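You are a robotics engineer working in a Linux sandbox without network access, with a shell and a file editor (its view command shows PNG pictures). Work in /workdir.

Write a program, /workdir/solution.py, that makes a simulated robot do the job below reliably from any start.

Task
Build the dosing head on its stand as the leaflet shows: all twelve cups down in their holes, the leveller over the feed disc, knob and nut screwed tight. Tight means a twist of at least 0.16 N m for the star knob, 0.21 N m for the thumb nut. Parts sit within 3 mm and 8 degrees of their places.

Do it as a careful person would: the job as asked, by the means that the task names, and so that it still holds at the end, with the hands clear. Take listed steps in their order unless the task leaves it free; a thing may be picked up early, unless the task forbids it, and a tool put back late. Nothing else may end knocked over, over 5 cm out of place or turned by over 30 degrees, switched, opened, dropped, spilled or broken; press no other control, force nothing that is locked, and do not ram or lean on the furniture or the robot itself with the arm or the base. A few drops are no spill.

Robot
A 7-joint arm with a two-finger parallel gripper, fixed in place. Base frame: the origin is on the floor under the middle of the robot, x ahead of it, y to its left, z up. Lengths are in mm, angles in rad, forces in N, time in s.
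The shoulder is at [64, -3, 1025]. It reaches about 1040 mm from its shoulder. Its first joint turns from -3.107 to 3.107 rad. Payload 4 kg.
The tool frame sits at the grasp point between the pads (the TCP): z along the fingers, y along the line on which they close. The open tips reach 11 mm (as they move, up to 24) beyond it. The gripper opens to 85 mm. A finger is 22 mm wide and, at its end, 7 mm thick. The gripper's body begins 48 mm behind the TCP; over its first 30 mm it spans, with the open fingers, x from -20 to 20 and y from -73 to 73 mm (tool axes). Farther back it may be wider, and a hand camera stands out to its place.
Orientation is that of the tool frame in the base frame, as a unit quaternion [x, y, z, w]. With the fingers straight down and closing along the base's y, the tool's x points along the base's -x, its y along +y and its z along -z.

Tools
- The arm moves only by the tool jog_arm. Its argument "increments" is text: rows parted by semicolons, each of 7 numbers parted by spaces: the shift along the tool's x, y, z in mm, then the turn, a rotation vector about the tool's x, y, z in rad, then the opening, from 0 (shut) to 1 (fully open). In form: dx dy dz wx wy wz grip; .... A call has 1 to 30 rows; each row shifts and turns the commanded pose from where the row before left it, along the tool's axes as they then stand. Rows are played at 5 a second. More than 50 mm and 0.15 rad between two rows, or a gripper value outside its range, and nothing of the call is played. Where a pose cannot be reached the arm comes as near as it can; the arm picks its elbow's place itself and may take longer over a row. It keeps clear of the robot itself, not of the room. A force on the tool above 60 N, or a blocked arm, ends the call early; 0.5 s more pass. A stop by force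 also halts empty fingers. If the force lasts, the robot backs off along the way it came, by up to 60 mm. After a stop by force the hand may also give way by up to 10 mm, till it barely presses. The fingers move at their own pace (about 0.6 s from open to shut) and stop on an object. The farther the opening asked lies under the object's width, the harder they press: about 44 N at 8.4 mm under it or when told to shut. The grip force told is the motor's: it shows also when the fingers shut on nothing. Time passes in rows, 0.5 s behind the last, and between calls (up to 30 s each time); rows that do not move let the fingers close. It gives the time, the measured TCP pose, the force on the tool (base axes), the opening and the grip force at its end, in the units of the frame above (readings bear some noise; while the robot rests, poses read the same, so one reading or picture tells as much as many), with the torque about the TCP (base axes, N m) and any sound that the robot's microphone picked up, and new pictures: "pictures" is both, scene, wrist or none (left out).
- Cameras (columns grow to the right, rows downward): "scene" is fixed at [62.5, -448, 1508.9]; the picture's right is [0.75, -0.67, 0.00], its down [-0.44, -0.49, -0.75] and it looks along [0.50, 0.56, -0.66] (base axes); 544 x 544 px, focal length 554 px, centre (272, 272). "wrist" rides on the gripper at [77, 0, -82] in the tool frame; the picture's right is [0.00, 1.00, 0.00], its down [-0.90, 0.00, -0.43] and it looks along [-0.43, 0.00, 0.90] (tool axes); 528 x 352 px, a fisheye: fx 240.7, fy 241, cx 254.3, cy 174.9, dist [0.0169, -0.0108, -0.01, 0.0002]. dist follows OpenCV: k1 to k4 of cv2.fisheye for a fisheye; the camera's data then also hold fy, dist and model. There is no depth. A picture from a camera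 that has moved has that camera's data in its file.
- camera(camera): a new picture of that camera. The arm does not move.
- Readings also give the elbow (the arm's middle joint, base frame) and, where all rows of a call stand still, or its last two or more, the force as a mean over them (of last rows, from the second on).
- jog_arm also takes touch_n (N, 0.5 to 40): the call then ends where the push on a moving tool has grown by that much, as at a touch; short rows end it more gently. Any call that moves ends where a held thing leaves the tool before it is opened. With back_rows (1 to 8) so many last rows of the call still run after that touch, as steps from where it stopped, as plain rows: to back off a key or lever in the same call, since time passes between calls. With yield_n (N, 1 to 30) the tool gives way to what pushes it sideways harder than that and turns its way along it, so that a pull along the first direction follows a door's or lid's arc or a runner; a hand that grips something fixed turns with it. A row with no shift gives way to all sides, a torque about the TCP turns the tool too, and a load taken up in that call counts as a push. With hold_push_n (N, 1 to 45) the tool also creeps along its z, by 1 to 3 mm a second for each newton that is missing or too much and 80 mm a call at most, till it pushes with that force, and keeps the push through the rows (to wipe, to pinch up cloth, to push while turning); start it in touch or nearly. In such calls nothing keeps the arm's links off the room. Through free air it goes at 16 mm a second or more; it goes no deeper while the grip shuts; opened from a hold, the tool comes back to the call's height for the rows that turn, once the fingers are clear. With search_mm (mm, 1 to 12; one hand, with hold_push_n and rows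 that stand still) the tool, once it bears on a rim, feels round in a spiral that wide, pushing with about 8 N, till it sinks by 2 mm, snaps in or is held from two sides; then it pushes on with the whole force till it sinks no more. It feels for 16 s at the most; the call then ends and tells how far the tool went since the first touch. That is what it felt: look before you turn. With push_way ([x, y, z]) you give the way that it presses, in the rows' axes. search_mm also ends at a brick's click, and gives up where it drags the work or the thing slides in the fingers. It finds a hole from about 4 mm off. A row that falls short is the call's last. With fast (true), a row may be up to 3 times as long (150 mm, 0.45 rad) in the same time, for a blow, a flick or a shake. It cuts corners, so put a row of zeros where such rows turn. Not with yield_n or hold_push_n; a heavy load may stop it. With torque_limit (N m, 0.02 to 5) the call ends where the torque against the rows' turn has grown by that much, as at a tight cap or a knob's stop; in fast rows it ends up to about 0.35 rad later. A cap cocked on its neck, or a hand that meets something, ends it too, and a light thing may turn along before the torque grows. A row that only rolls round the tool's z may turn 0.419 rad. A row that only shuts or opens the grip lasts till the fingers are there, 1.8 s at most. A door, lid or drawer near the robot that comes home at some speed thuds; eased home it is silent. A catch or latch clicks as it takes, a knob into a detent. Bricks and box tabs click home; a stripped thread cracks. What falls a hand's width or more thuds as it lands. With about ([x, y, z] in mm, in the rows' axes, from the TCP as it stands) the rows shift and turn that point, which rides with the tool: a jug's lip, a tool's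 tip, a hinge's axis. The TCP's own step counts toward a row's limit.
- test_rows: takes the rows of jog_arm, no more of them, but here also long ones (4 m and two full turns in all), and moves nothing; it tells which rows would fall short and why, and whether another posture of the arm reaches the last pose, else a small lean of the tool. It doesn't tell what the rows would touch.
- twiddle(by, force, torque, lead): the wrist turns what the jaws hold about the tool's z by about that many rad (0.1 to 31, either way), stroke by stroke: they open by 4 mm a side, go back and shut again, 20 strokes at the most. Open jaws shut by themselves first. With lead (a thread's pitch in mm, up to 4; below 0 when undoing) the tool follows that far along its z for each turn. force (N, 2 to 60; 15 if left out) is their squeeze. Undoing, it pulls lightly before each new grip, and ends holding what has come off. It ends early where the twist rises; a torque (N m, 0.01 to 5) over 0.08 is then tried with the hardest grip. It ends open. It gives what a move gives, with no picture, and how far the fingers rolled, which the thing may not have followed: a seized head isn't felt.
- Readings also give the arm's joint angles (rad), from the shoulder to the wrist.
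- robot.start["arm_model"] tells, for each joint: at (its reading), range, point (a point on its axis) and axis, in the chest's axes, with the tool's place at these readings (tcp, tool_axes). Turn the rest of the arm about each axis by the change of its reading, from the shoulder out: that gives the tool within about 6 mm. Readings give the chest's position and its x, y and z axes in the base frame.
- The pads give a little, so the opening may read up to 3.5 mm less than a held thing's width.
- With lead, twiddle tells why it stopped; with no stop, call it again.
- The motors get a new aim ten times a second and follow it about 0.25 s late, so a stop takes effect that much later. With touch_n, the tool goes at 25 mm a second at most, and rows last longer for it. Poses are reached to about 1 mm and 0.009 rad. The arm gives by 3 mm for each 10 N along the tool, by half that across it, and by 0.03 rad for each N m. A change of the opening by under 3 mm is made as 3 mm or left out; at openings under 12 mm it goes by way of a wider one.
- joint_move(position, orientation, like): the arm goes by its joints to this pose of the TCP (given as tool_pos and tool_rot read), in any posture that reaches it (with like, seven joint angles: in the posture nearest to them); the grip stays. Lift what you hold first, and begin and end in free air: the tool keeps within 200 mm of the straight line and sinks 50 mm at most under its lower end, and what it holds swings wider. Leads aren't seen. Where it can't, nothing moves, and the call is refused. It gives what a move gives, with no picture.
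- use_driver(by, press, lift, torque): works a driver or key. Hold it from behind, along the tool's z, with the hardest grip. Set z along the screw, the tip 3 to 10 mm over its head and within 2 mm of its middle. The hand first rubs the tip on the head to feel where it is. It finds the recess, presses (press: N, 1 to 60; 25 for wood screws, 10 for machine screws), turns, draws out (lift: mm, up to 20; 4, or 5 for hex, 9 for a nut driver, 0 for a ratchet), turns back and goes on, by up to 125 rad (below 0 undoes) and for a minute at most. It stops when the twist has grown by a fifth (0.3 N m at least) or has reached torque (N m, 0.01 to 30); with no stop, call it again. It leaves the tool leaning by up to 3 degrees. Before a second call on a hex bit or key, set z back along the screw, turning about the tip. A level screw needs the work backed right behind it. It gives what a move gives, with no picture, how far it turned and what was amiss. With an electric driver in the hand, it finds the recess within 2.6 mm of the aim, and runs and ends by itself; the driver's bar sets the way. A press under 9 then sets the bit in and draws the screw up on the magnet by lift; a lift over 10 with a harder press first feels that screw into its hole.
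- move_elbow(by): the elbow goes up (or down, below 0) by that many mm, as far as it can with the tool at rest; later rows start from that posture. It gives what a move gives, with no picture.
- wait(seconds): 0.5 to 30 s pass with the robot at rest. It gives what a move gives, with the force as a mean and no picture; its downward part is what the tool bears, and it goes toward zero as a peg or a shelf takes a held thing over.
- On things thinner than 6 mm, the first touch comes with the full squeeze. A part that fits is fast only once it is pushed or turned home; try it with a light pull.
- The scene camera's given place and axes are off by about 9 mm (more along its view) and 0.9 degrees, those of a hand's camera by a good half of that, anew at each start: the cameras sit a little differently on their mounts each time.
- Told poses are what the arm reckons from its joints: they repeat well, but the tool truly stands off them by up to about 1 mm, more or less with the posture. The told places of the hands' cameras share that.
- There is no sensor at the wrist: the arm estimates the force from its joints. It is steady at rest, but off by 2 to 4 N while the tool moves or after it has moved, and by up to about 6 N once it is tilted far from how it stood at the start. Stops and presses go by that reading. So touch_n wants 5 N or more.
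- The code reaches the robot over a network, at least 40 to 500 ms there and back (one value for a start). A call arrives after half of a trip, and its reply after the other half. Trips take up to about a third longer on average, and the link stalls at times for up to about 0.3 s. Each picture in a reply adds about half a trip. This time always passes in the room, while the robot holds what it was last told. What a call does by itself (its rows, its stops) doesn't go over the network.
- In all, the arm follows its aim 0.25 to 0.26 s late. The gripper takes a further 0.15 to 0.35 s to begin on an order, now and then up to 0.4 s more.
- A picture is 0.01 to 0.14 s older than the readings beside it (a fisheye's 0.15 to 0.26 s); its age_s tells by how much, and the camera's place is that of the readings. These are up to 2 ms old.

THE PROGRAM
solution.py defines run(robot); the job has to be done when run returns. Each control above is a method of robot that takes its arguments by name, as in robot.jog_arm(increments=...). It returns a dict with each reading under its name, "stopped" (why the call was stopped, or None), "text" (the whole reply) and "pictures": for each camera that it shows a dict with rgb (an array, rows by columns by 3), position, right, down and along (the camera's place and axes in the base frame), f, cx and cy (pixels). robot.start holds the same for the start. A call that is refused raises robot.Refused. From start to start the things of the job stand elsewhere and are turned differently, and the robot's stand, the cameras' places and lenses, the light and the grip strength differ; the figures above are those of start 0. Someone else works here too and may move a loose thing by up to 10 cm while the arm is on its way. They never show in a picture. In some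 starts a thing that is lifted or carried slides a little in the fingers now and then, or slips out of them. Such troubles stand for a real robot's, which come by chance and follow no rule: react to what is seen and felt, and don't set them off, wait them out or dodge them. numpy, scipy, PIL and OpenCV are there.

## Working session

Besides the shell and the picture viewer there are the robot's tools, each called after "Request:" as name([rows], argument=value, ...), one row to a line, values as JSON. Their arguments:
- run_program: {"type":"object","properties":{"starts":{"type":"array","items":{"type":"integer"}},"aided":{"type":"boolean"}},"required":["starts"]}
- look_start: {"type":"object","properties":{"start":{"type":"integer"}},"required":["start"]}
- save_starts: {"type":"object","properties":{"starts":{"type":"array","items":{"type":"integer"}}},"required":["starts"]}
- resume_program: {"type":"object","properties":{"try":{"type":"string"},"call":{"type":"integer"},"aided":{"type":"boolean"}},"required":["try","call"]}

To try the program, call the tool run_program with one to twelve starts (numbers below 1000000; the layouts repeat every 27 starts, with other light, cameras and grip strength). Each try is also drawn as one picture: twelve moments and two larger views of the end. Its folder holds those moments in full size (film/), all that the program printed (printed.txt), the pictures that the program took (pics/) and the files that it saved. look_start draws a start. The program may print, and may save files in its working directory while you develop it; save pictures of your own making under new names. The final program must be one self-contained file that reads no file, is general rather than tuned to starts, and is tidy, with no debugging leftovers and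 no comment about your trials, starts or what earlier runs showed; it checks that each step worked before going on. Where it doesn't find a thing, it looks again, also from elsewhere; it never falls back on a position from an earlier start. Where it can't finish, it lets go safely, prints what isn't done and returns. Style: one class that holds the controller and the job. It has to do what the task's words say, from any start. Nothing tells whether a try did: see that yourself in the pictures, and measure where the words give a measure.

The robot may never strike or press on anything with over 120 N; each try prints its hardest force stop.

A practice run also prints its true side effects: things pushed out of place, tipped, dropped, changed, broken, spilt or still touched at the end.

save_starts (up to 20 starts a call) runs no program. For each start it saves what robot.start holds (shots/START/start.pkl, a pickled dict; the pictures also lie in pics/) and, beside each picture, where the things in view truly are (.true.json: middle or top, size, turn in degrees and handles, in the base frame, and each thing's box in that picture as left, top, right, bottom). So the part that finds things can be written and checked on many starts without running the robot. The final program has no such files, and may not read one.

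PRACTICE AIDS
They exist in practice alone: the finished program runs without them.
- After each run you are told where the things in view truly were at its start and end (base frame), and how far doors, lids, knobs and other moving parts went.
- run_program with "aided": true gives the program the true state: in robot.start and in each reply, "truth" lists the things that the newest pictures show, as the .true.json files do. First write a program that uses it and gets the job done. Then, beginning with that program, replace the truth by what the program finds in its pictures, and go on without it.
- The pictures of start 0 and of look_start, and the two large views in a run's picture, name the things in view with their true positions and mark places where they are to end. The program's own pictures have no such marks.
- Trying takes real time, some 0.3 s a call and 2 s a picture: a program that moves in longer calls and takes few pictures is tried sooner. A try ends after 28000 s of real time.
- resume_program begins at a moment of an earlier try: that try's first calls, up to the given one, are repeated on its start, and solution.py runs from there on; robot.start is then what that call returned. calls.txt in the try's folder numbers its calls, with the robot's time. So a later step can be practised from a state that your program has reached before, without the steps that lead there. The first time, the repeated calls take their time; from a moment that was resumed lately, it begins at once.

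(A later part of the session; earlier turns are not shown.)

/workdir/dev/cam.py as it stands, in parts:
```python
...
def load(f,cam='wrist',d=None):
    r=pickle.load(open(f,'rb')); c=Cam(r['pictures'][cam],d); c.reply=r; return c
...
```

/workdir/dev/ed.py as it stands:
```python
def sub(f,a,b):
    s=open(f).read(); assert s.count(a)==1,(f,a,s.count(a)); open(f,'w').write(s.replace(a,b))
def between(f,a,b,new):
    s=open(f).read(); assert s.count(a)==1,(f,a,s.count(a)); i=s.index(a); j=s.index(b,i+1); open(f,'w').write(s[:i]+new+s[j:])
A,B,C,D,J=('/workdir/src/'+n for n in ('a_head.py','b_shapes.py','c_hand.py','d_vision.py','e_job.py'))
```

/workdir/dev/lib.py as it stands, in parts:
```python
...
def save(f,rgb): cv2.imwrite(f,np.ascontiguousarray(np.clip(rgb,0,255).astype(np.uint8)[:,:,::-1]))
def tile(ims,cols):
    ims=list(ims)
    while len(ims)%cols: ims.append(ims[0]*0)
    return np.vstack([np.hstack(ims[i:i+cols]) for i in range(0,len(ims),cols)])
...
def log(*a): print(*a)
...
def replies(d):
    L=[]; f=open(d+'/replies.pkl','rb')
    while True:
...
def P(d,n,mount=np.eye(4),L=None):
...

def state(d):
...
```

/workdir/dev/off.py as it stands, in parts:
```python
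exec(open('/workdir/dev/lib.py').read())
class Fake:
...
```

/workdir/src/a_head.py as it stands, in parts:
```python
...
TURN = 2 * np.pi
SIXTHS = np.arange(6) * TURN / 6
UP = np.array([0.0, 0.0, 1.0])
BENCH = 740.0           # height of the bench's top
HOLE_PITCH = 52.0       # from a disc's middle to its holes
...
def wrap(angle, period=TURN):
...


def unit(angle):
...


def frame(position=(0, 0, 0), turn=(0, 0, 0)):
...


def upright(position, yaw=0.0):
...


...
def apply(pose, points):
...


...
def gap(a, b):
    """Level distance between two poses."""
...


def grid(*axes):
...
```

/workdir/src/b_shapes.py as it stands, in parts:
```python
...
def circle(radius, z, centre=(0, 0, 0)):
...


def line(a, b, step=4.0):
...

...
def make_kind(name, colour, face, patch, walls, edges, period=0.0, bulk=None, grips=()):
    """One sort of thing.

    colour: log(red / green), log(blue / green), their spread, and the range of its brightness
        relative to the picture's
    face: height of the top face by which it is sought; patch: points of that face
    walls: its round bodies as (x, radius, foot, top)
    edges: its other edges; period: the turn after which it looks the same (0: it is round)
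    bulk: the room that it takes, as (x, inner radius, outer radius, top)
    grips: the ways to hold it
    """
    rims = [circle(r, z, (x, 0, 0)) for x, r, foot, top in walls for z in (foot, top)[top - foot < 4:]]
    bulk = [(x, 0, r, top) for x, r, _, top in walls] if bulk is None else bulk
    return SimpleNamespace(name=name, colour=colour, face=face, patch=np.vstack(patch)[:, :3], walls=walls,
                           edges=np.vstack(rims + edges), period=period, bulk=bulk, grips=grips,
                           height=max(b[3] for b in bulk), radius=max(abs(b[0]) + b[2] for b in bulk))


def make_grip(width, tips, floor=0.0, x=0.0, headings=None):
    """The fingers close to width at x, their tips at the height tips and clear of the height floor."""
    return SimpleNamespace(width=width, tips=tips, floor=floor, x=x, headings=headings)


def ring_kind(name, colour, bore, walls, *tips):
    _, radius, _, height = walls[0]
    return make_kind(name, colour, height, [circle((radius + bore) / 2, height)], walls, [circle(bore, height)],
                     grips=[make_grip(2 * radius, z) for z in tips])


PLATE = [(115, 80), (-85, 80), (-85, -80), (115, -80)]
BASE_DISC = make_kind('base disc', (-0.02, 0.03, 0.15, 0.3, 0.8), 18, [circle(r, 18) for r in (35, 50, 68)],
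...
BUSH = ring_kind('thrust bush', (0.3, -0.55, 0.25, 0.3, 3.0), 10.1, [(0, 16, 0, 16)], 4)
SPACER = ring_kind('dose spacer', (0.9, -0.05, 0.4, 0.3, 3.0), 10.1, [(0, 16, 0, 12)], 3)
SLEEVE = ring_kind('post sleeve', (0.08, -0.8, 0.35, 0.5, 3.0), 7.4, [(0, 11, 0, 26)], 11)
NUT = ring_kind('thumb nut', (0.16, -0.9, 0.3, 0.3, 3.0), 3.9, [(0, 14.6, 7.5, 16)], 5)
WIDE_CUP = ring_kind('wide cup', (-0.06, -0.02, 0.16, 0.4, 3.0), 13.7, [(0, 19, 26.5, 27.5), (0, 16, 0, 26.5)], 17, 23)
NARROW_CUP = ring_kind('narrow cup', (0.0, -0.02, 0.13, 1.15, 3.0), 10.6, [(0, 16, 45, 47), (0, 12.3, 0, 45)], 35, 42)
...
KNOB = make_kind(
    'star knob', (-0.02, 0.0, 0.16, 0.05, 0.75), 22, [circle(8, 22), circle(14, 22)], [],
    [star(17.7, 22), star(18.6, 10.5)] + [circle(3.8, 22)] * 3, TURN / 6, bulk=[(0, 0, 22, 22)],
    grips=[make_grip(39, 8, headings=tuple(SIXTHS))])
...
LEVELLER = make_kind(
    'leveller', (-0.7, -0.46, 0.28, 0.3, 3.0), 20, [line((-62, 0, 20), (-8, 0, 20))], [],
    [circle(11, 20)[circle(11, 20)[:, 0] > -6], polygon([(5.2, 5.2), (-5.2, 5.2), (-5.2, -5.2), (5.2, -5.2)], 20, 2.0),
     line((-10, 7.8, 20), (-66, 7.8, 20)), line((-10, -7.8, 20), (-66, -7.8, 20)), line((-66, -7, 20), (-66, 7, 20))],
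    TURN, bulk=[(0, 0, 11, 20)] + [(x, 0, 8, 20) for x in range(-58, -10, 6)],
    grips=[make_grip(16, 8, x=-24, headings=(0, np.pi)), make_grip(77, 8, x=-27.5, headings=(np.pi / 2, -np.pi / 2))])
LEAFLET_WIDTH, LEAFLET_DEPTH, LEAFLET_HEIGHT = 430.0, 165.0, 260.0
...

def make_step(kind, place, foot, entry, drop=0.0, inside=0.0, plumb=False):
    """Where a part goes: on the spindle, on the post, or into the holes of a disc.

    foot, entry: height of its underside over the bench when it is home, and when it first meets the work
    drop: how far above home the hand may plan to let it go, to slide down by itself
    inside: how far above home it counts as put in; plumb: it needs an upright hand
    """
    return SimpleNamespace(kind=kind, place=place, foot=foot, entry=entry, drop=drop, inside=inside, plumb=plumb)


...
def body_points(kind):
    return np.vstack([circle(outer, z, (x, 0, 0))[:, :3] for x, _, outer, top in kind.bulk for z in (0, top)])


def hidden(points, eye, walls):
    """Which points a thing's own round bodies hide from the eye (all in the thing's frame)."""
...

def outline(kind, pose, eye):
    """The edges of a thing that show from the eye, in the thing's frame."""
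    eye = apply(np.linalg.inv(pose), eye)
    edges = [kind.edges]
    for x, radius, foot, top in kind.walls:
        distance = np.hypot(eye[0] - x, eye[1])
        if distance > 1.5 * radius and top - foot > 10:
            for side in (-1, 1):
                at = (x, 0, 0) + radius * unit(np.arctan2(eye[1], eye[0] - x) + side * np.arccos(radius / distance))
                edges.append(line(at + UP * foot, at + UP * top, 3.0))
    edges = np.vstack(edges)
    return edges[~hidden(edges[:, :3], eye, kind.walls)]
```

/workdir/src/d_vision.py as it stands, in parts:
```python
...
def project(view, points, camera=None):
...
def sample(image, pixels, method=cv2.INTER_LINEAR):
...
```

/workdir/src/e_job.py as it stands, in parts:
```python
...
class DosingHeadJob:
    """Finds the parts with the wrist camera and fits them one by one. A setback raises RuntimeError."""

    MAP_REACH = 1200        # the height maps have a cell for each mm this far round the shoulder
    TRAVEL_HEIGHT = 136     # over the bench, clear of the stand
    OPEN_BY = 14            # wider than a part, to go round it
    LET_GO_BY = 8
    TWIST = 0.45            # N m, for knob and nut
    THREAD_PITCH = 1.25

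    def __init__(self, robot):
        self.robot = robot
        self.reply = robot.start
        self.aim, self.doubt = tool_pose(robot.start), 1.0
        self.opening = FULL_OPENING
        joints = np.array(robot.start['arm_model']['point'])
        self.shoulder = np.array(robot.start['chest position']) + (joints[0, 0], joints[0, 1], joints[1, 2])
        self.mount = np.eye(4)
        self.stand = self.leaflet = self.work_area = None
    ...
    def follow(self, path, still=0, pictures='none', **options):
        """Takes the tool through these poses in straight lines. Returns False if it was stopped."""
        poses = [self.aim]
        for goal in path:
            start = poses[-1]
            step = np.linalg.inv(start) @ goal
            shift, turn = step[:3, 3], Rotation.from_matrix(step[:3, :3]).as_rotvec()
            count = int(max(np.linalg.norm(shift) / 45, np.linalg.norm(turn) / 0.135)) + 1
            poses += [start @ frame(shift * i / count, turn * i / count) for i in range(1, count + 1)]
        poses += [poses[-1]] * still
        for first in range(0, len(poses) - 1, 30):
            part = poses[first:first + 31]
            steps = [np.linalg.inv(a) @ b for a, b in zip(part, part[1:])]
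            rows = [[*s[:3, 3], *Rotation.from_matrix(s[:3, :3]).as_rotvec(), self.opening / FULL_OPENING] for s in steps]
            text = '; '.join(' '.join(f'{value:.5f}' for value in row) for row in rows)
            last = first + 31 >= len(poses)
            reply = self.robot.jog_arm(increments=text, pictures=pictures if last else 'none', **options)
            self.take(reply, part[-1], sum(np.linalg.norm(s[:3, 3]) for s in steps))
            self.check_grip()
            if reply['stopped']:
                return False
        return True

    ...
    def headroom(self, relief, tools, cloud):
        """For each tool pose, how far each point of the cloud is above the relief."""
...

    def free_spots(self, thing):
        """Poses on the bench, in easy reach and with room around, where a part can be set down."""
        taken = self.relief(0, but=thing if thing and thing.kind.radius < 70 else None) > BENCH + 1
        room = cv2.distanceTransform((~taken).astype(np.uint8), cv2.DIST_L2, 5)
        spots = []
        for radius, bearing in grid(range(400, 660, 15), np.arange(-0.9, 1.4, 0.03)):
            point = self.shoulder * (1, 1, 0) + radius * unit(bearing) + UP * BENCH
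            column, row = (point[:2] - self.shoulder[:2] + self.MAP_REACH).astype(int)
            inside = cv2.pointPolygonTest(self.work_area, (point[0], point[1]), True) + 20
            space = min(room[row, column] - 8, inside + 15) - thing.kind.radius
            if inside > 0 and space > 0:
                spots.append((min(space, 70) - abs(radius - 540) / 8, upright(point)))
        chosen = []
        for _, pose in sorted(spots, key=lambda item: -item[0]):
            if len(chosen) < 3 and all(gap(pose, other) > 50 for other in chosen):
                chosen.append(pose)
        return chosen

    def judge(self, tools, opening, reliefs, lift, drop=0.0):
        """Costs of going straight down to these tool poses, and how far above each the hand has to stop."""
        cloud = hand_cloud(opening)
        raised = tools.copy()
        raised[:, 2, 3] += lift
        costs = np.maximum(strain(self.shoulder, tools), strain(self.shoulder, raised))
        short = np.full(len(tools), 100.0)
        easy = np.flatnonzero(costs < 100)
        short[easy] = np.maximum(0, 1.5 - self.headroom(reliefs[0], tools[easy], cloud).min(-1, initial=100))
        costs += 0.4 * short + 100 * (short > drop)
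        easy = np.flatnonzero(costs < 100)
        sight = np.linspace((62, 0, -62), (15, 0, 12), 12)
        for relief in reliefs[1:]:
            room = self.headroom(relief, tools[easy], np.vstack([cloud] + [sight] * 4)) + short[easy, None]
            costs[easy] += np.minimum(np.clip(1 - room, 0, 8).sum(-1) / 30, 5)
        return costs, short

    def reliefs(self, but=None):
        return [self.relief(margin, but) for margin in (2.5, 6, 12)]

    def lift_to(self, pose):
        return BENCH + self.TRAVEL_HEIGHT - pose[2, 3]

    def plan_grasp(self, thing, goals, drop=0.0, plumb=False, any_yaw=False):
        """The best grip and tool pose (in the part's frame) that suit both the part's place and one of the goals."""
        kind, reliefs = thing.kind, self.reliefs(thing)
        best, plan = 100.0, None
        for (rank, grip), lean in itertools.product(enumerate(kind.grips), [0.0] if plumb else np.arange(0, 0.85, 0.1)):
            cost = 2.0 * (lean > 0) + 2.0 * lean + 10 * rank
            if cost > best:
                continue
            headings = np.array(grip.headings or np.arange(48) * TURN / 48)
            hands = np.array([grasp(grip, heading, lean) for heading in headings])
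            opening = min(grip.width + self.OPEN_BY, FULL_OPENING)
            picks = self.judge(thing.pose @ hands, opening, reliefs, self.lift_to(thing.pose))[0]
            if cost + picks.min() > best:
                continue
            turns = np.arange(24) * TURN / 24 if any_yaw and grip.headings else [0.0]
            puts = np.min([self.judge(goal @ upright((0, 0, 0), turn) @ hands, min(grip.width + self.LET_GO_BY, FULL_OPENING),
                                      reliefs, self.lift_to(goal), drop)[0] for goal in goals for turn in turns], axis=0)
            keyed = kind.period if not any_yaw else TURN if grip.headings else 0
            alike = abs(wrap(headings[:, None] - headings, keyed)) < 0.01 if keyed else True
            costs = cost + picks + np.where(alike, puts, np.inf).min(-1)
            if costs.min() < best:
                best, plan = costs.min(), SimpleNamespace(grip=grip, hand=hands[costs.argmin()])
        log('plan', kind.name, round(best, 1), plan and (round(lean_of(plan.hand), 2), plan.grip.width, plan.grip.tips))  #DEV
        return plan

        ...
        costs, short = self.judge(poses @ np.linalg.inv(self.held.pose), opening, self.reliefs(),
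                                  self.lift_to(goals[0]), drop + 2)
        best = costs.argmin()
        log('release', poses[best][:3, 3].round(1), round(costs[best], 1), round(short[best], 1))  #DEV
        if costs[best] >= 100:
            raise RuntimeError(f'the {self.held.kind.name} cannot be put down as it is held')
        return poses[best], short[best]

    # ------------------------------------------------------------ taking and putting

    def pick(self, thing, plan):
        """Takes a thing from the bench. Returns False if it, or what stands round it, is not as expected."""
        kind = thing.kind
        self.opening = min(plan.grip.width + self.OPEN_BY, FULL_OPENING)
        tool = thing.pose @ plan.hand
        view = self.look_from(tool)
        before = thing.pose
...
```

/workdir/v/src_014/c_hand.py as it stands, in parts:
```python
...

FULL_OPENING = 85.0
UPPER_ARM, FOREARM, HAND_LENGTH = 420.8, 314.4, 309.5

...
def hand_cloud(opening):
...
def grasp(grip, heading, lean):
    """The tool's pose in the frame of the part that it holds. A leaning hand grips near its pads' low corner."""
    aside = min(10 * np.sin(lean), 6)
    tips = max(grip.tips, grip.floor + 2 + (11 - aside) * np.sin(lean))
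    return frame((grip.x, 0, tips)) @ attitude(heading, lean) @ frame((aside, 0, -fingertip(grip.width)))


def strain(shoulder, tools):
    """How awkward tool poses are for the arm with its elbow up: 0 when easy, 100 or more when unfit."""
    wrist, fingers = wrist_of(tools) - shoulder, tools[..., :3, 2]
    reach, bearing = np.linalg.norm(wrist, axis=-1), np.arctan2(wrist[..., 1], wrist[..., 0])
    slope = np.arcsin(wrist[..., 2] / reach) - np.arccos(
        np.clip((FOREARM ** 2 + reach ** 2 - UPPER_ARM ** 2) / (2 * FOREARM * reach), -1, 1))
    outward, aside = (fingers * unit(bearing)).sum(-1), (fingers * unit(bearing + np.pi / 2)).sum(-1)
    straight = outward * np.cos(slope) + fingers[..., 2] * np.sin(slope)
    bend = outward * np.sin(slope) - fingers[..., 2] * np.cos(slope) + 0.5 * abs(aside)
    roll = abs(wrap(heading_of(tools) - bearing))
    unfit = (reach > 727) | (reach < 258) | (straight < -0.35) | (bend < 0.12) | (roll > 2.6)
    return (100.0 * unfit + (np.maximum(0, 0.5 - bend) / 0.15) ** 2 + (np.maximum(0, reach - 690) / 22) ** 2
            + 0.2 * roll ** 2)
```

```bash
cd /workdir && grep -m1 "^seen" runs/015_start24/log.txt; grep leaflet runs/015_start24/log.txt; ls runs/015_start24 runs/015_start24/film; ls shots/24 pics | head; python3 - <<'E'
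import json,glob
for f in glob.glob('/workdir/shots/24/**/*.true.json',recursive=True):
    d=json.load(open(f)); print(f, [ (t['name'],t.get('centre')) for t in (d if isinstance(d,list) else d.get('things'))][:20])
E
```

```text
seen [('cup disc', [496.1, 458.9], 1.76), ('feed disc', [761.9, 177.7], 1.76), ('narrow cup', [535.2, 262.9], 0.92), ('narrow cup', [788.2, 14.3], 0.92), ('narrow cup', [499.2, 117.3], 0.92), ('narrow cup', [703.8, -46.4], 0.91), ('narrow cup', [861.7, 2.2], 0.91), ('narrow cup', [631.9, 119.2], 0.88), ('wide cup', [373.1, 664.0], 0.88), ('wide cup', [226.4, 469.2], 0.85), ('wide cup', [326.9, 352.8], 0.82), ('dose spacer', [377.9, 262.1], 0.81), ('wide cup', [273.8, 416.6], 0.81), ('wide cup', [464.5, 296.7], 0.8), ('post sleeve', [507.9, 184.7], 0.71), ('leveller', [943.7, 225.8], 0.7), ('thumb nut', [867.9, 96.1], 0.62), ('star knob', [595.0, 55.5], 0.61), ('thrust bush', [416.5, 580.3], 0.58), ('wide cup', [185.4, 565.1], 0.46)]
leaflet [(0.8540339469909668, array([718.38, 454.29]), np.float64(40.40752548829508))]
runs/015_start24:
calls.txt
film
film.png
log.txt
pics
printed.txt
replies.pkl
solution.py
state.pkl

runs/015_start24/film:
00_0s.png
01_24s.png
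02_87s.png
03_114s.png
04_144s.png
05_206s.png
06_261s.png
07_363s.png
08_450s.png
09_555s.png
10_844s.png
11_891s.png
pics:

shots/24:
pics
start.pkl
/workdir/shots/24/pics/000_wrist.true.json [('thrust bush', [417.0, 581.0, 748.0]), ('cup disc', [496.0, 459.0, 753.0]), ('wide cup', [373.0, 664.0, 754.0]), ('wide cup', [274.0, 417.0, 754.0]), ('wide cup', [465.0, 297.0, 754.0]), ('wide cup', [327.0, 353.0, 754.0]), ('wide cup', [166.0, 598.0, 754.0]), ('wide cup', [226.0, 469.0, 754.0]), ('dose spacer', [378.0, 263.0, 746.0]), ('feed disc', [761.0, 178.0, 752.0]), ('narrow cup', [862.0, 3.0, 763.0]), ('narrow cup', [499.0, 118.0, 763.0]), ('narrow cup', [788.0, 14.0, 763.0]), ('narrow cup', [704.0, -46.0, 763.0]), ('narrow cup', [535.0, 264.0, 763.0]), ('narrow cup', [632.0, 119.0, 763.0])]
/workdir/shots/24/pics/000_scene.true.json [('thrust bush', [417.0, 581.0, 748.0]), ('cup disc', [496.0, 459.0, 753.0]), ('wide cup', [373.0, 664.0, 754.0]), ('wide cup', [274.0, 417.0, 754.0]), ('wide cup', [465.0, 297.0, 754.0]), ('wide cup', [327.0, 353.0, 754.0]), ('wide cup', [166.0, 598.0, 754.0]), ('wide cup', [226.0, 469.0, 754.0]), ('dose spacer', [378.0, 263.0, 746.0]), ('feed disc', [761.0, 178.0, 752.0]), ('narrow cup', [862.0, 3.0, 763.0]), ('narrow cup', [499.0, 118.0, 763.0]), ('narrow cup', [788.0, 14.0, 763.0]), ('narrow cup', [704.0, -46.0, 763.0]), ('narrow cup', [535.0, 264.0, 763.0]), ('narrow cup', [632.0, 119.0, 763.0])]
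```

Request:
look_start(start=24)

```text
clock: 0.0
tool_pos: [244.8, 408.9, 1060.1]
tool_rot: [0.0, 1.0, 0.0, 0.0]
ft_force: [0.0, 0.0, 0.0]
torque: [0.0, 0.0, 0.0]
grip_width: 85.1
grasp_force: 0.0
joint angles: [1.119, 0.337, -0.035, 1.401, 0.012, 1.403, 1.986]
elbow: [124.9, 122.1, 1421.9]
chest position: [0.0, -0.1, 1024.9]
chest axes: [[1.0, 0.0, 0.0], [0.0, 1.0, 0.0], [0.0, 0.0, 1.0]]
pictures: runs/016_start24/pics/000_scene.png, runs/016_start24/pics/000_wrist.png
```

View /workdir/runs/016_start24/pics/000_scene.png

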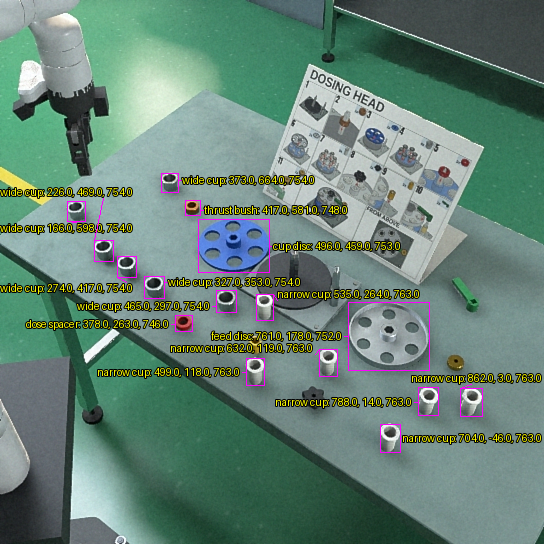

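```bash
cd /workdir && grep -E "^(STEP|SETB|forget|  !|grasp)" runs/015_start15/log.txt | cut -c1-200 | grep -v "first touch" | head -50; cat runs/015_start15/printed.txt | head -20
```

```text
STEP thrust bush 72.7
grasp [-5.13  0.21 24.3 ] [-5.15  0.12 24.29] [0.85] 31.7
STEP cup disc 123.2
grasp [-0.3   0.48 23.7 ] [-0.64 -0.3  23.7 ] [0.93] 31.7
  ! call 59 144.3 [471.9, 507.8, 912.6] 21.1 ['stopped in row 4: the held thing left the tool; the commanded pose is now the measured one']
SETBACK the cup disc slipped out of the fingers
STEP cup disc 144.3
grasp [-0.3  -0.44 23.2 ] [-0.21 -0.14 23.2 ] [0.94] 31.7
STEP wide cup 190.2
forget wide cup [385. 613.]
forget wide cup [303. 656.]
grasp [-2.9  -0.14 21.82] [-3.15 -0.04 21.74] [0.61] 36.7
STEP wide cup 230.6
grasp [-1.56  0.03 22.76] [-1.72  0.21 22.74] [0.6] 37.7
STEP wide cup 268.8
forget wide cup [484. 305.]
grasp [ 0.09  0.4  22.2 ] [ 0.02  0.15 22.2 ] [0.61] 37.7
STEP wide cup 316.0
grasp [ 0.32  0.4  22.1 ] [ 0.16  0.21 22.1 ] [0.64] 37.7
STEP wide cup 355.0
grasp [-0.07 -0.25 22.8 ] [-0.03 -0.15 22.8 ] [0.71] 37.2
  ! call 166 375.1 [398.2, 307.3, 914.1] 9.6 ['stopped in row 4: the held thing left the tool; the commanded pose is now the measured one']
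SETBACK the wide cup slipped out of the fingers
STEP wide cup 375.1
grasp [ 0.36  0.29 22.9 ] [ 0.31  0.05 22.9 ] [0.6] 36.7
STEP wide cup 411.1
forget post sleeve [388. 245.]
grasp [-0.15 -0.26 22.3 ] [-0.31 -0.24 22.3 ] [0.33] 31.7
SETBACK the wide cup does not go in
STEP wide cup 634.0
SETBACK the wide cup does not go in
STEP wide cup 738.4
SETBACK the wide cup does not go in
Setback: the cup disc slipped out of the fingers.
Setback: the wide cup slipped out of the fingers.
Setback: the wide cup does not go in.
Setback: the wide cup does not go in.
Setback: the wide cup does not go in.
Stopped: the wide cup does not go in. Not done: wide cup, dose spacer, feed disc, narrow cup, narrow cup, narrow cup, narrow cup, narrow cup, narrow cup, star knob, post sleeve, leveller, thumb nut.
```

```bash
cd /workdir && python3 - <<'E'
exec(open('dev/lib.py').read())
L=replies('runs/015_start4')
for r in L[72:86]:
    print(r['call'],r['name'],r['tool_pos'],r['grip_width'],r['ft_force'],r['stopped'],r.get('pic'),{k:v for k,v in r['args'].items() if k!='increments'})
E
grep -n -B12 -A6 SETBACK runs/015_start4/log.txt | cut -c1-220
```

```text
73 jog_arm [687.4, 481.4, 803.9] 52.2 [-0.8, -1.4, 1.0] None 28 {'pictures': 'wrist'}
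74 jog_arm [686.3, 481.7, 898.3] 52.2 [-0.2, -1.0, -0.6] None None {'pictures': 'none'}
75 jog_arm [600.9, 550.4, 899.5] 52.2 [-0.6, 0.6, 0.0] None None {'pictures': 'none'}
76 jog_arm [601.1, 549.9, 899.4] 52.2 [-0.9, 0.0, -0.1] None 29 {'pictures': 'wrist'}
77 jog_arm [600.5, 551.1, 803.5] 52.2 [-1.0, -2.8, 0.5] None None {'pictures': 'none', 'touch_n': 7}
78 jog_arm [600.6, 551.2, 804.1] 52.2 [-0.9, -2.9, 0.7] None 30 {'pictures': 'wrist'}
79 jog_arm [601.0, 549.6, 800.5] 52.2 [-1.5, -2.4, -0.1] None None {'pictures': 'none'}
80 jog_arm [601.1, 551.0, 790.1] 52.2 [-1.0, -2.0, 1.2] stopped in row 1: the force on the tool changed by as much as was asked; the commanded pose now lies on the row's line, as far along as the tool got None {'pictures': 'none', 'touch_n': 7}
81 jog_arm [600.9, 551.3, 790.1] 52.2 [-2.2, -1.0, 1.5] stopped in row 1: the force on the tool changed by as much as was asked; the commanded pose now lies on the row's line, as far along as the tool got None {'pictures': 'none', 'touch_n': 7}
82 jog_arm [601.5, 550.7, 898.6] 52.2 [0.8, -0.2, -1.3] None None {'pictures': 'none'}
83 jog_arm [602.3, 549.4, 898.1] 52.2 [-0.4, -1.9, 1.4] None None {'pictures': 'none'}
84 jog_arm [602.7, 549.4, 898.5] 52.2 [-0.1, -2.1, 1.2] None 31 {'pictures': 'wrist'}
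85 jog_arm [602.8, 550.1, 803.7] 52.2 [0.0, -0.4, -0.1] None None {'pictures': 'none', 'touch_n': 7}
86 jog_arm [602.7, 550.3, 804.1] 52.2 [0.2, -0.3, -0.1] None 32 {'pictures': 'wrist'}
55-disc [664.35 110.17] 29.9 [0.83]
56-STEP wide cup 149.2
57-plan wide cup 8.9 (np.float64(0.4), 38, 17)
58-  [pic 27 call 71]
59-seen [('wide cup', [600.8, 452.6], 0.69), ('wide cup', [690.5, 485.0], 0.66), ('wide cup', [606.0, 551.7], 0.43)]
60-  [pic 28 call 73]
61-forget wide cup [694. 482.]
62-plan wide cup 9.1 (np.float64(0.4), 38, 17)
63-  [pic 29 call 76]
64-seen [('wide cup', [605.7, 552.1], 0.71)]
65-  [pic 30 call 78]
66-close [ 0.08 -0.17] 0.86 [ 0.65 -1.34 -2.01]
67:SETBACK the fingers met something beside the wide cup
68-STEP wide cup 176.8
69-plan wide cup 9.0 (np.float64(0.3), 38, 17)
70-  [pic 31 call 84]
71-seen [('wide cup', [605.8, 552.6], 0.67), ('wide cup', [599.6, 505.5], 0.47)]
72-  [pic 32 call 86]
73-close [ 0.04 -0.68] 0.78 [ 0.55 -1.36 -2.02]
```

```bash
cd /workdir
python3 - <<'E'
exec(open('dev/lib.py').read())
L=replies('runs/015_start15')
seen=set()
for r in L:
    for t in r.get('truth',[]) or []:
        key=(t['name'],t.get('tilt'))
        if key not in seen: seen.add(key); print(r['call'],t)
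E
```

```text
1 {'name': 'thrust bush', 'centre': [561.0, 121.0, 748.0], 'size': [32.0, 30.0, 16.0], 'yaw': -51.0, 'tilt': 0, 'foot_top_z': [740.0, 756.0]}
1 {'name': 'cup disc', 'centre': [471.0, 508.0, 753.0], 'size': [150.0, 148.0, 26.0], 'yaw': -34.0, 'tilt': 0, 'foot_top_z': [740.0, 766.0]}
1 {'name': 'wide cup', 'centre': [325.0, 429.0, 754.0], 'size': [38.0, 38.0, 28.0], 'yaw': 148.0, 'tilt': 0, 'foot_top_z': [740.0, 768.0]}
1 {'name': 'dose spacer', 'centre': [635.0, 140.0, 746.0], 'size': [32.0, 30.0, 12.0], 'yaw': 88.0, 'tilt': 0, 'foot_top_z': [740.0, 752.0]}
1 {'name': 'feed disc', 'centre': [821.0, 157.0, 752.0], 'size': [150.0, 148.0, 24.0], 'yaw': -61.0, 'tilt': 0, 'foot_top_z': [740.0, 764.0]}
1 {'name': 'narrow cup', 'centre': [513.0, 218.0, 763.0], 'size': [32.0, 32.0, 47.0], 'yaw': -89.0, 'tilt': 0, 'foot_top_z': [740.0, 787.0]}
75 {'name': 'cup disc', 'centre': [604.0, 335.0, 873.0], 'size': [150.0, 148.0, 26.0], 'yaw': -45.0, 'tilt': 1, 'foot_top_z': [859.0, 887.0]}
96 {'name': 'wide cup', 'centre': [554.0, 349.0, 773.0], 'size': [38.0, 38.0, 28.0], 'yaw': 149.0, 'tilt': 1, 'foot_top_z': [758.0, 787.0]}
166 {'name': 'wide cup', 'centre': [383.0, 220.0, 754.0], 'size': [38.0, 38.0, 28.0], 'yaw': 101.0, 'tilt': 180, 'foot_top_z': [740.0, 768.0]}
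225 {'name': 'wide cup', 'centre': [657.0, 322.0, 891.0], 'size': [38.0, 38.0, 28.0], 'yaw': -22.0, 'tilt': 179, 'foot_top_z': [876.0, 905.0]}
236 {'name': 'wide cup', 'centre': [656.0, 320.0, 797.0], 'size': [38.0, 38.0, 28.0], 'yaw': -21.0, 'tilt': 178, 'foot_top_z': [782.0, 812.0]}
```

```bash
cd /workdir && python3 - <<'E'
exec(open('dev/lib.py').read())
import re
ims=[]
for d in ['runs/015_start5','runs/015_start6','runs/015_start7']:
    L=replies(d); m=state(d)['mount']
    seen=eval([l for l in open(d+'/log.txt') if l.startswith('seen')][0][5:])
    V_=[P(d,n,m,L) for n in range(1,16)]
    for name in ('star knob','thumb nut','leveller'):
        xy=[s[1] for s in seen if s[0]==name][0]; p=np.array([*xy,750.])
        c=[]
        for v in V_:
            uv=project(v,p[None])[0]; e=v.camera[:3,3]-p
            if 30<uv[0]<498 and 30<uv[1]<320 and sample(v.clear,uv[None])[0]>.9 or (30<uv[0]<498 and 30<uv[1]<200): c.append((np.arctan2(np.hypot(*e[:2]),e[2])-np.linalg.norm(e)/900,v,uv,np.linalg.norm(e)))
        c.sort(key=lambda a:-a[0])
        for _,v,uv,dist in c[:2]:
            sc=200/((100 if name=='leveller' else 60)*240/dist)
            ims.append(cv2.warpAffine(np.clip(v.image,0,255).astype(np.uint8),np.array([[sc,0,100-uv[0]*sc],[0,sc,100-uv[1]*sc]]),(200,200),flags=cv2.INTER_CUBIC))
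save('/tmp/a.png',tile(ims,6))
E
```

```text
(no output)
```

View /tmp/a.png

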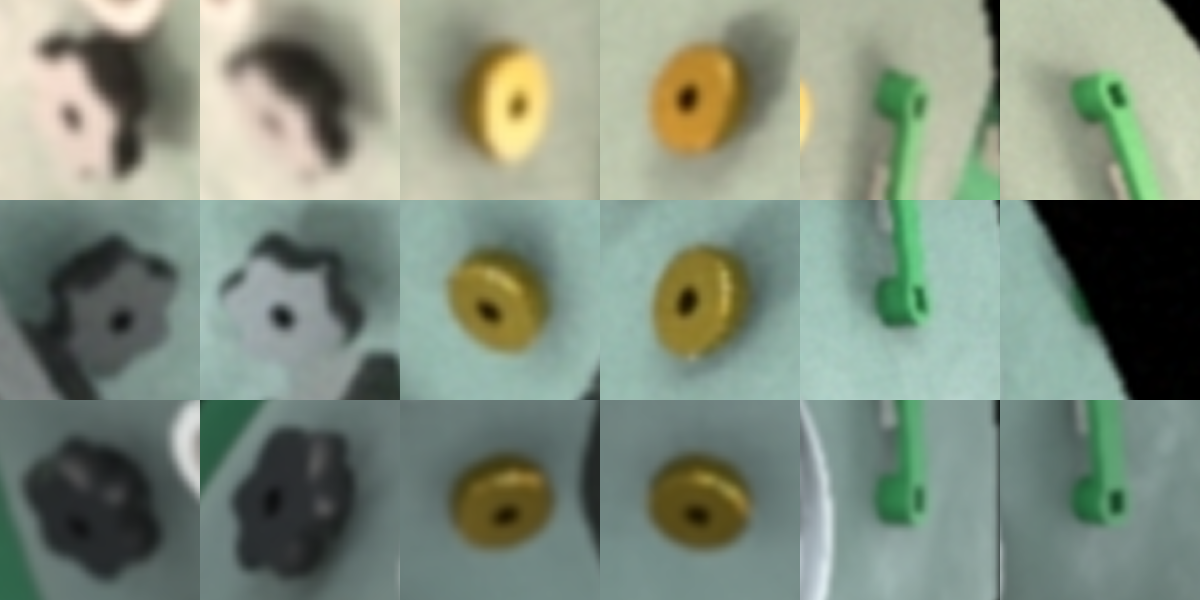

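```bash
cd /workdir && for d in runs/015_start{4,5,6,7,24}; do awk '/^STEP/{n=$2" "$3} /^proud/{if (n !~ /cup$/) print n, $0}' $d/log.txt | cut -c1-120; done; grep -h twiddle runs/015_start{4,5}/log.txt | cut -c1-200
```

```text
thrust bush proud [0. 0. 6. 0.] 0.49 0.46 true-believed [ 0.1 -0.2  0. ] tilt 0
cup disc proud [ 0.  0. -1.  0.] 0.82 0.82 true-believed [ 1.1 -0.2  0. ] tilt 0
dose spacer proud [0. 0. 1. 0.] 0.59 0.59 true-believed [-0.3 -0.2  0. ] tilt 0
feed disc proud [ 0.  0. -1.  0.] 0.82 0.82 true-believed [ 0.7 -0.2  0. ] tilt 0
star knob proud [ 0.  0. -1.  0.] 0.67 0.67 
post sleeve proud [1. 0. 3. 0.] 0.7 0.68 
leveller 893.0 proud [0. 0. 2. 0.] 0.67 0.67 
thumb nut proud [ 0. -1. -1.  0.] 0.72 0.72 
thrust bush proud [ 1. -1.  0.  0.] 0.47 0.47 true-believed [ 0.3 -0.8  0. ] tilt 0
cup disc proud [ 0.  0. -1.  0.] 0.86 0.86 true-believed [0.3 0.2 0. ] tilt 0
dose spacer proud [0. 0. 0. 0.] 0.68 0.68 true-believed [0.  0.1 0. ] tilt 0
feed disc proud [0. 0. 0. 0.] 0.85 0.85 true-believed [0.  0.1 0. ] tilt 0
star knob proud [0. 0. 0. 0.] 0.63 0.63 
post sleeve proud [ 0.  0. -1.  0.] 0.81 0.81 
leveller 906.5 proud [0. 0. 3. 0.] 0.63 0.62 
thumb nut proud [1. 0. 0. 0.] 0.64 0.64 
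thrust bush proud [0. 1. 3. 0.] 0.4 0.4 true-believed [-0.  -0.7  0. ] tilt 0
cup disc proud [ 0.  0. -1.  0.] 0.83 0.83 true-believed [-0.  -0.7  0. ] tilt 0
dose spacer proud [ 0.  0. -1.  0.] 0.62 0.62 true-believed [-0.2 -0.8  0. ] tilt 0
feed disc proud [0. 0. 0. 0.] 0.84 0.84 true-believed [-0.2 -0.8  0. ] tilt 0
star knob proud [ 0.  0. -1.  0.] 0.62 0.62 
post sleeve proud [1. 0. 0. 0.] 0.71 0.71 
leveller 984.3 proud [0. 0. 1. 0.] 0.64 0.64 
thumb nut proud [ 0.  0. -1.  0.] 0.73 0.73 
thrust bush proud [1. 0. 2. 0.] 0.41 0.41 true-believed [ 0.3 -0.8  0. ] tilt 0
cup disc proud [ 0.  0. -1.  0.] 0.85 0.85 true-believed [0.3 0.2 0. ] tilt 0
dose spacer proud [ 0.  0. -2.  0.] 0.65 0.65 true-believed [ 0.  -0.2  0. ] tilt 0
feed disc proud [0. 0. 0. 0.] 0.83 0.83 true-believed [ 0.  -0.2  0. ] tilt 0
star knob proud [ 0.  0. -1.  0.] 0.65 0.65 
post sleeve proud [-1.  0. -1.  0.] 0.73 0.73 
leveller 860.4 proud [0. 0. 1. 0.] 0.62 0.62 
thumb nut proud [ 0.  0. -2.  0.] 0.71 0.71 
thrust bush proud [0. 0. 1. 0.] 0.45 0.45 true-believed [-0.8  0.9  0. ] tilt 0
cup disc proud [0. 0. 0. 0.] 0.84 0.84 true-believed [-0.8  0.9  0. ] tilt 0
dose spacer proud [ 0.  0. -2.  0.] 0.63 0.63 true-believed [-0.1  0.6  0. ] tilt 0
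feed disc proud [0. 0. 1. 0.] 0.87 0.87 true-believed [-1.1  0.6  0. ] tilt 0
star knob proud [ 0.  0. -1.  0.] 0.5 0.5 
post sleeve proud [ 0.  0. -1.  0.] 0.74 0.74 
twiddle [664.7, 109.5, 872.2] 16.057 None
twiddle [664.6, 110.3, 871.2] 12.566 None
twiddle [664.4, 110.0, 870.4] 8.744 the twist at the wrist rose to the torque asked for
twiddle [664.5, 110.0, 870.4] 0.017 the twist at the wrist rose to the torque asked for
twiddle [664.0, 13.1, 879.0] 15.708 None
twiddle [664.7, 12.9, 875.8] 15.708 None
twiddle [664.3, 12.9, 874.2] 6.301 the twist at the wrist rose to the torque asked for
twiddle [664.6, 12.7, 874.2] 0.017 the twist at the wrist rose to the torque asked for
twiddle [615.1, 210.4, 871.6] 16.057 None
twiddle [614.7, 210.0, 870.6] 12.392 None
twiddle [614.6, 211.3, 869.2] 8.744 the twist at the wrist rose to the torque asked for
twiddle [614.8, 211.2, 869.3] 0.017 the twist at the wrist rose to the torque asked for
twiddle [614.9, 113.3, 879.4] 15.708 None
twiddle [615.0, 112.9, 877.7] 12.566 None
twiddle [615.0, 113.0, 876.4] 9.006 the twist at the wrist rose to the torque asked for
twiddle [614.9, 113.2, 876.4] 0.017 the twist at the wrist rose to the torque asked for
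```

```bash
cd /workdir && rm -rf v/src_015 && cp -r src v/src_015 && python3 - <<'E'
exec(open('dev/ed.py').read())
# ---- shapes
between(B,"    rims = [circle(r, z, (x, 0, 0))","def ring_kind",'''    rims = [circle(r, z, (x, 0, 0)) for x, r, foot, top in walls for z in (foot, top)[top - foot < 4:]]
    bulk = [(x, 0, r, top) for x, r, _, top in walls] if bulk is None else bulk
    kind = SimpleNamespace(name=name, colour=colour, face=face, patch=np.vstack(patch)[:, :3], walls=walls,
                           edges=np.vstack(rims + edges), period=period, bulk=bulk, grips=grips, body=np.eye(4),
                           height=max(b[3] for b in bulk), radius=max(abs(b[0]) + b[2] for b in bulk))
    kind.part = kind.righted = kind
    return kind


def make_grip(width, tips, floor=0.0, x=0.0, headings=None, askew=False):
    """The fingers close to width at x, their tips at the height tips and clear of the height floor.

    askew: they come in wide open at any heading, and the part turns into line as they close.
    """
    return SimpleNamespace(width=width, tips=tips, floor=floor, x=x, headings=headings, askew=askew,
                           opening=FULL_OPENING if askew else min(width + 14, FULL_OPENING))


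''')
sub(B,"    return make_kind(name, colour, height, [circle((radius + bore) / 2, height)], walls, [circle(bore, height)],\n                     grips=",
      "    return make_kind(name, colour, height, [circle((radius + bore) / 2, height)], walls,\n                     [circle(bore, 0), circle(bore, height)], grips=")
sub(B,"make_grip(77, 8, x=-27.5, headings=(np.pi / 2, -np.pi / 2))])","make_grip(77, 8, x=-27.5, headings=ENDWISE),\n           make_grip(22, 8, askew=True)])")
sub(B,"make_grip(16, 8, x=-24, headings=(0, np.pi))","make_grip(16, 8, x=-24, headings=ACROSS)")
sub(B,"PLATE = [(115","ACROSS, ENDWISE = (0, np.pi), (np.pi / 2, -np.pi / 2)       # headings that close along a part's y or x\nPLATE = [(115")
sub(B,"def make_step(",'''def fallen_kind(righted, tilt, grips):
    """A part as it rests after a fall, turned by tilt. A quarter turn back makes it the kind righted."""
    part = righted.part
    body = frame(turn=tilt) @ frame(-UP * part.height / 2)
    points = apply(body, part.edges[:, :3])
    body[2, 3] -= points[:, 2].min()
    height, radius = np.ptp(points[:, 2]), np.linalg.norm(points[:, :2], axis=1).max()
    inverted = body[2, 2] < -0.9
    return SimpleNamespace(**{
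        **vars(part), 'name': f'{"upturned" if inverted else "toppled"} {part.name}', 'body': body, 'righted': righted,
        'period': part.period if inverted else TURN, 'face': height if inverted else body[2, 3], 'grips': grips,
        'bulk': [(0, 0, radius, height)], 'height': height, 'radius': radius})


def falls_of(part, width, slope=0.0, upturned=()):
    """The ways in which a round part may come to rest: on its side and, given a grip for that, upside down."""
    tips = width / 2 - 8
    toppled = fallen_kind(part, (0, np.pi / 2 - slope, 0), [
        make_grip(width, tips, x=max(part.height / 2 - 3.5, 6), headings=ACROSS),
        make_grip(part.height, tips, headings=ENDWISE)])
    return [toppled] + [fallen_kind(toppled, (0, np.pi, 0), [grip]) for grip in upturned]


LENGTHWISE = [make_grip(77, 4, x=-27.5, headings=ENDWISE)]
FALLS = (falls_of(BUSH, 32) + falls_of(SPACER, 32) + falls_of(SLEEVE, 22)
         + falls_of(WIDE_CUP, 35, 0.11, [make_grip(32, 13)]) + falls_of(NARROW_CUP, 28, 0.08, [make_grip(24.6, 28)])
         + falls_of(NUT, 29.2, 0, [make_grip(29.2, 2)])
         + falls_of(KNOB, 42, 0, [make_grip(39, 2, headings=tuple(SIXTHS))])
         + [fallen_kind(LEVELLER, (side * np.pi / 2, 0, 0), LENGTHWISE) for side in (-1, 1)])
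FALLS.append(fallen_kind(FALLS[-1], (np.pi, 0, 0), LENGTHWISE))


def make_step(''')
between(B,"def outline(",'    edges = np.vstack(edges)\n    return edges[~hid','''def outline(kind, pose, eye):
    """The edges of a thing that show from the eye, in the thing's frame."""
    eye = apply(np.linalg.inv(pose @ kind.body), eye)
    edges = [kind.edges]
    for x, radius, foot, top in kind.walls:
        distance = np.hypot(eye[0] - x, eye[1])
        if distance > 1.5 * radius and top - foot > 8:
            for side in (-1, 1):
                at = (x, 0, 0) + radius * unit(np.arctan2(eye[1], eye[0] - x) + side * np.arccos(radius / distance))
                edges.append(line(at + UP * foot, at + UP * top, 3.0))
''')
sub(B,"    return edges[~hidden(edges[:, :3], eye, kind.walls)]","    edges = edges[~hidden(edges[:, :3], eye, kind.walls)]\n    return np.hstack([apply(kind.body, edges[:, :3]), edges[:, 3:] @ kind.body[:3, :3].T])")
sub(B,"    return np.vstack([circle(outer, z, (x, 0, 0))[:, :3] for x, _, outer, top in kind.bulk for z in (0, top)])",
      "    rims = [circle(outer, z, (x, 0, 0)) for x, _, outer, top in kind.part.bulk for z in (0, top)]\n    return apply(kind.body, np.vstack(rims)[:, :3])")
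sub(A,"BENCH = 740.0 ","FULL_OPENING = 85.0\nBENCH = 740.0 ")
sub(C,"FULL_OPENING = 85.0\n","")
sub(C,"""    aside = min(10 * np.sin(lean), 6)
    tips = max(grip.tips, grip.floor + 2 + (11 - aside) * np.sin(lean))""","""    aside = np.clip(10 * np.sin(lean), -6, 6)
    tips = max(grip.tips, grip.floor + 2 + (11 - abs(aside)) * abs(np.sin(lean)))""")
sub(C,"    return (100.0 * unfit +","    unfit |= abs(tools[..., 2, 1]) > 0.1\n    return (100.0 * unfit +")
sub(C,"""How awkward tool poses are for the arm with its elbow up: 0""","""How awkward tool poses are for the arm with its elbow up and its fingers level: 0""")
# ---- job
sub(J,"    OPEN_BY = 14            # wider than a part, to go round it\n","")
between(J,"    def free_spots(","    def judge(",'''    def parking(self, thing, rest):
        """Poses that leave a thing on the bench as the kind rest, in easy reach and with room around."""
        taken = self.relief(0, but=thing if thing.kind.radius < 70 else None) > BENCH + 1
        room = cv2.distanceTransform((~taken).astype(np.uint8), cv2.DIST_L2, 5)
        spots = []
        for radius, bearing in grid(range(400, 660, 15), np.arange(-0.9, 1.4, 0.03)):
            point = self.shoulder * (1, 1, 0) + radius * unit(bearing) + UP * BENCH
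            column, row = (point[:2] - self.shoulder[:2] + self.MAP_REACH).astype(int)
            inside = cv2.pointPolygonTest(self.work_area, (point[0], point[1]), True) + 20
            space = min(room[row, column] - 8, inside + 15) - thing.kind.radius
            if inside > 0 and space > 0:
                spots.append((min(space, 70) - abs(radius - 540) / 8, upright(point)))
        chosen = []
        for _, spot in sorted(spots, key=lambda item: -item[0]):
            if len(chosen) < 4 and all(gap(spot, other) > 50 for other in chosen):
                chosen.append(spot)
        if not chosen:
            raise RuntimeError(f'there is no room for the {thing.kind.name}')
        turns = np.arange(24) * TURN / 24 if thing.kind.period or rest is not thing.kind else [0.0]
        return [spot @ upright((0, 0, 0), turn) @ rest.body @ np.linalg.inv(thing.kind.body)
                for spot in chosen for turn in turns]

''')
between(J,"    def plan_grasp(","    # ------------------------------------------------------------ taking and putting",'''    def plan_grasp(self, thing, goals, drop=0.0, leans=LEANS):
        """The best grip and tool pose (in the part's frame) that suit both the part's place and one of the goals."""
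        kind, reliefs = thing.kind, self.reliefs(thing)
        best, plan = 100.0, None
        for (rank, grip), lean in itertools.product(enumerate(kind.grips), leans):
            cost = 2.0 * (lean != 0) + 2.0 * abs(lean) + 4.0 * (lean < 0) + 10 * rank
            if cost > best:
                continue
            headings = np.array(grip.headings or np.arange(48) * TURN / 48)
            hands = np.array([grasp(grip, heading, lean) for heading in headings])
            picks = self.judge(thing.pose @ hands, grip.opening, self.reliefs() if grip.askew else reliefs)[0]
            if cost + picks.min() > best:
                continue
            puts = self.judge((np.array(goals)[:, None] @ hands).reshape(-1, 4, 4),
                              min(grip.width + self.LET_GO_BY, FULL_OPENING), reliefs, drop)[0].reshape(len(goals), -1)
            alike = abs(wrap(headings[:, None] - headings, kind.period)) < 0.01 if kind.period else True
            costs = cost + picks + np.where(alike, puts.min(0), np.inf).min(-1)
            if costs.min() < best:
                best, plan = costs.min(), SimpleNamespace(grip=grip, hand=hands[costs.argmin()])
        log('plan', kind.name, round(best, 1), plan and (round(float(plan.hand[2, 0]), 2), plan.grip.width, plan.grip.tips))  #DEV
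        return plan

    def plan_release(self, goals, drop=0.0):
        """The best goal for the held part, turned as suits the hand, and how far above it to let go."""
        turns = np.arange(0, TURN - 0.01, self.held.kind.period or TURN / 48)
        poses = np.array([goal @ upright((0, 0, 0), turn) for goal in goals for turn in turns])
        opening = min(self.held.grip.width + self.LET_GO_BY, FULL_OPENING)
        costs, short = self.judge(poses @ np.linalg.inv(self.held.pose), opening, self.reliefs(), drop + 2)
        best = costs.argmin()
        log('release', poses[best][:3, 3].round(1), round(costs[best], 1), round(short[best], 1))  #DEV
        if costs[best] >= 100:
            raise RuntimeError(f'the {self.held.kind.name} cannot be put down as it is held')
        return poses[best], short[best]

''')
between(J,"    def judge(","    def reliefs(",'''    def judge(self, tools, opening, reliefs, drop=0.0):
        """Costs of going straight down to these tool poses, and how far above each the hand has to stop."""
        cloud = hand_cloud(opening)
        raised = tools.copy()
        raised[:, 2, 3] = np.maximum(tools[:, 2, 3], BENCH + self.TRAVEL_HEIGHT + 35)
        costs = np.maximum(strain(self.shoulder, tools), strain(self.shoulder, raised))
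        short = np.full(len(tools), 100.0)
        easy = np.flatnonzero(costs < 100)
        short[easy] = np.maximum(0, 1.5 - self.headroom(reliefs[0], tools[easy], cloud).min(-1, initial=100))
        costs += 0.4 * short + 100 * (short > drop)
        easy = np.flatnonzero(costs < 100)
        sight = np.linspace((62, 0, -62), (15, 0, 12), 12)
        for relief in reliefs[1:]:
            room = self.headroom(relief, tools[easy], np.vstack([cloud] + [sight] * 4)) + short[easy, None]
            costs[easy] += np.minimum(np.clip(1 - room, 0, 8).sum(-1) / 30, 5)
        return costs, short

''')
between(J,"    def lift_to(","    def plan_grasp(","")
sub(J,"    THREAD_PITCH = 1.25\n","    THREAD_PITCH = 1.25\n    LEANS = sorted(np.arange(-7, 12) / 10, key=abs)\n")
E
grep -n "lift_to\|OPEN_BY\|free_spots\|any_yaw" src/e_job.py
```

```text
419:        self.opening = min(plan.grip.width + self.OPEN_BY, FULL_OPENING)
429:        if self.judge(tool[None], self.opening, [self.relief(1.5, thing)], self.lift_to(thing.pose))[0][0] >= 100:
447:            self.set_opening(plan.grip.width + self.OPEN_BY)
493:        spots = self.free_spots(thing)
496:        pose = self.plan_release(spots, any_yaw=True)[0]
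514:                spots = self.free_spots(thing)
515:                plan = self.plan_grasp(thing, spots, any_yaw=True) if spots else None
```

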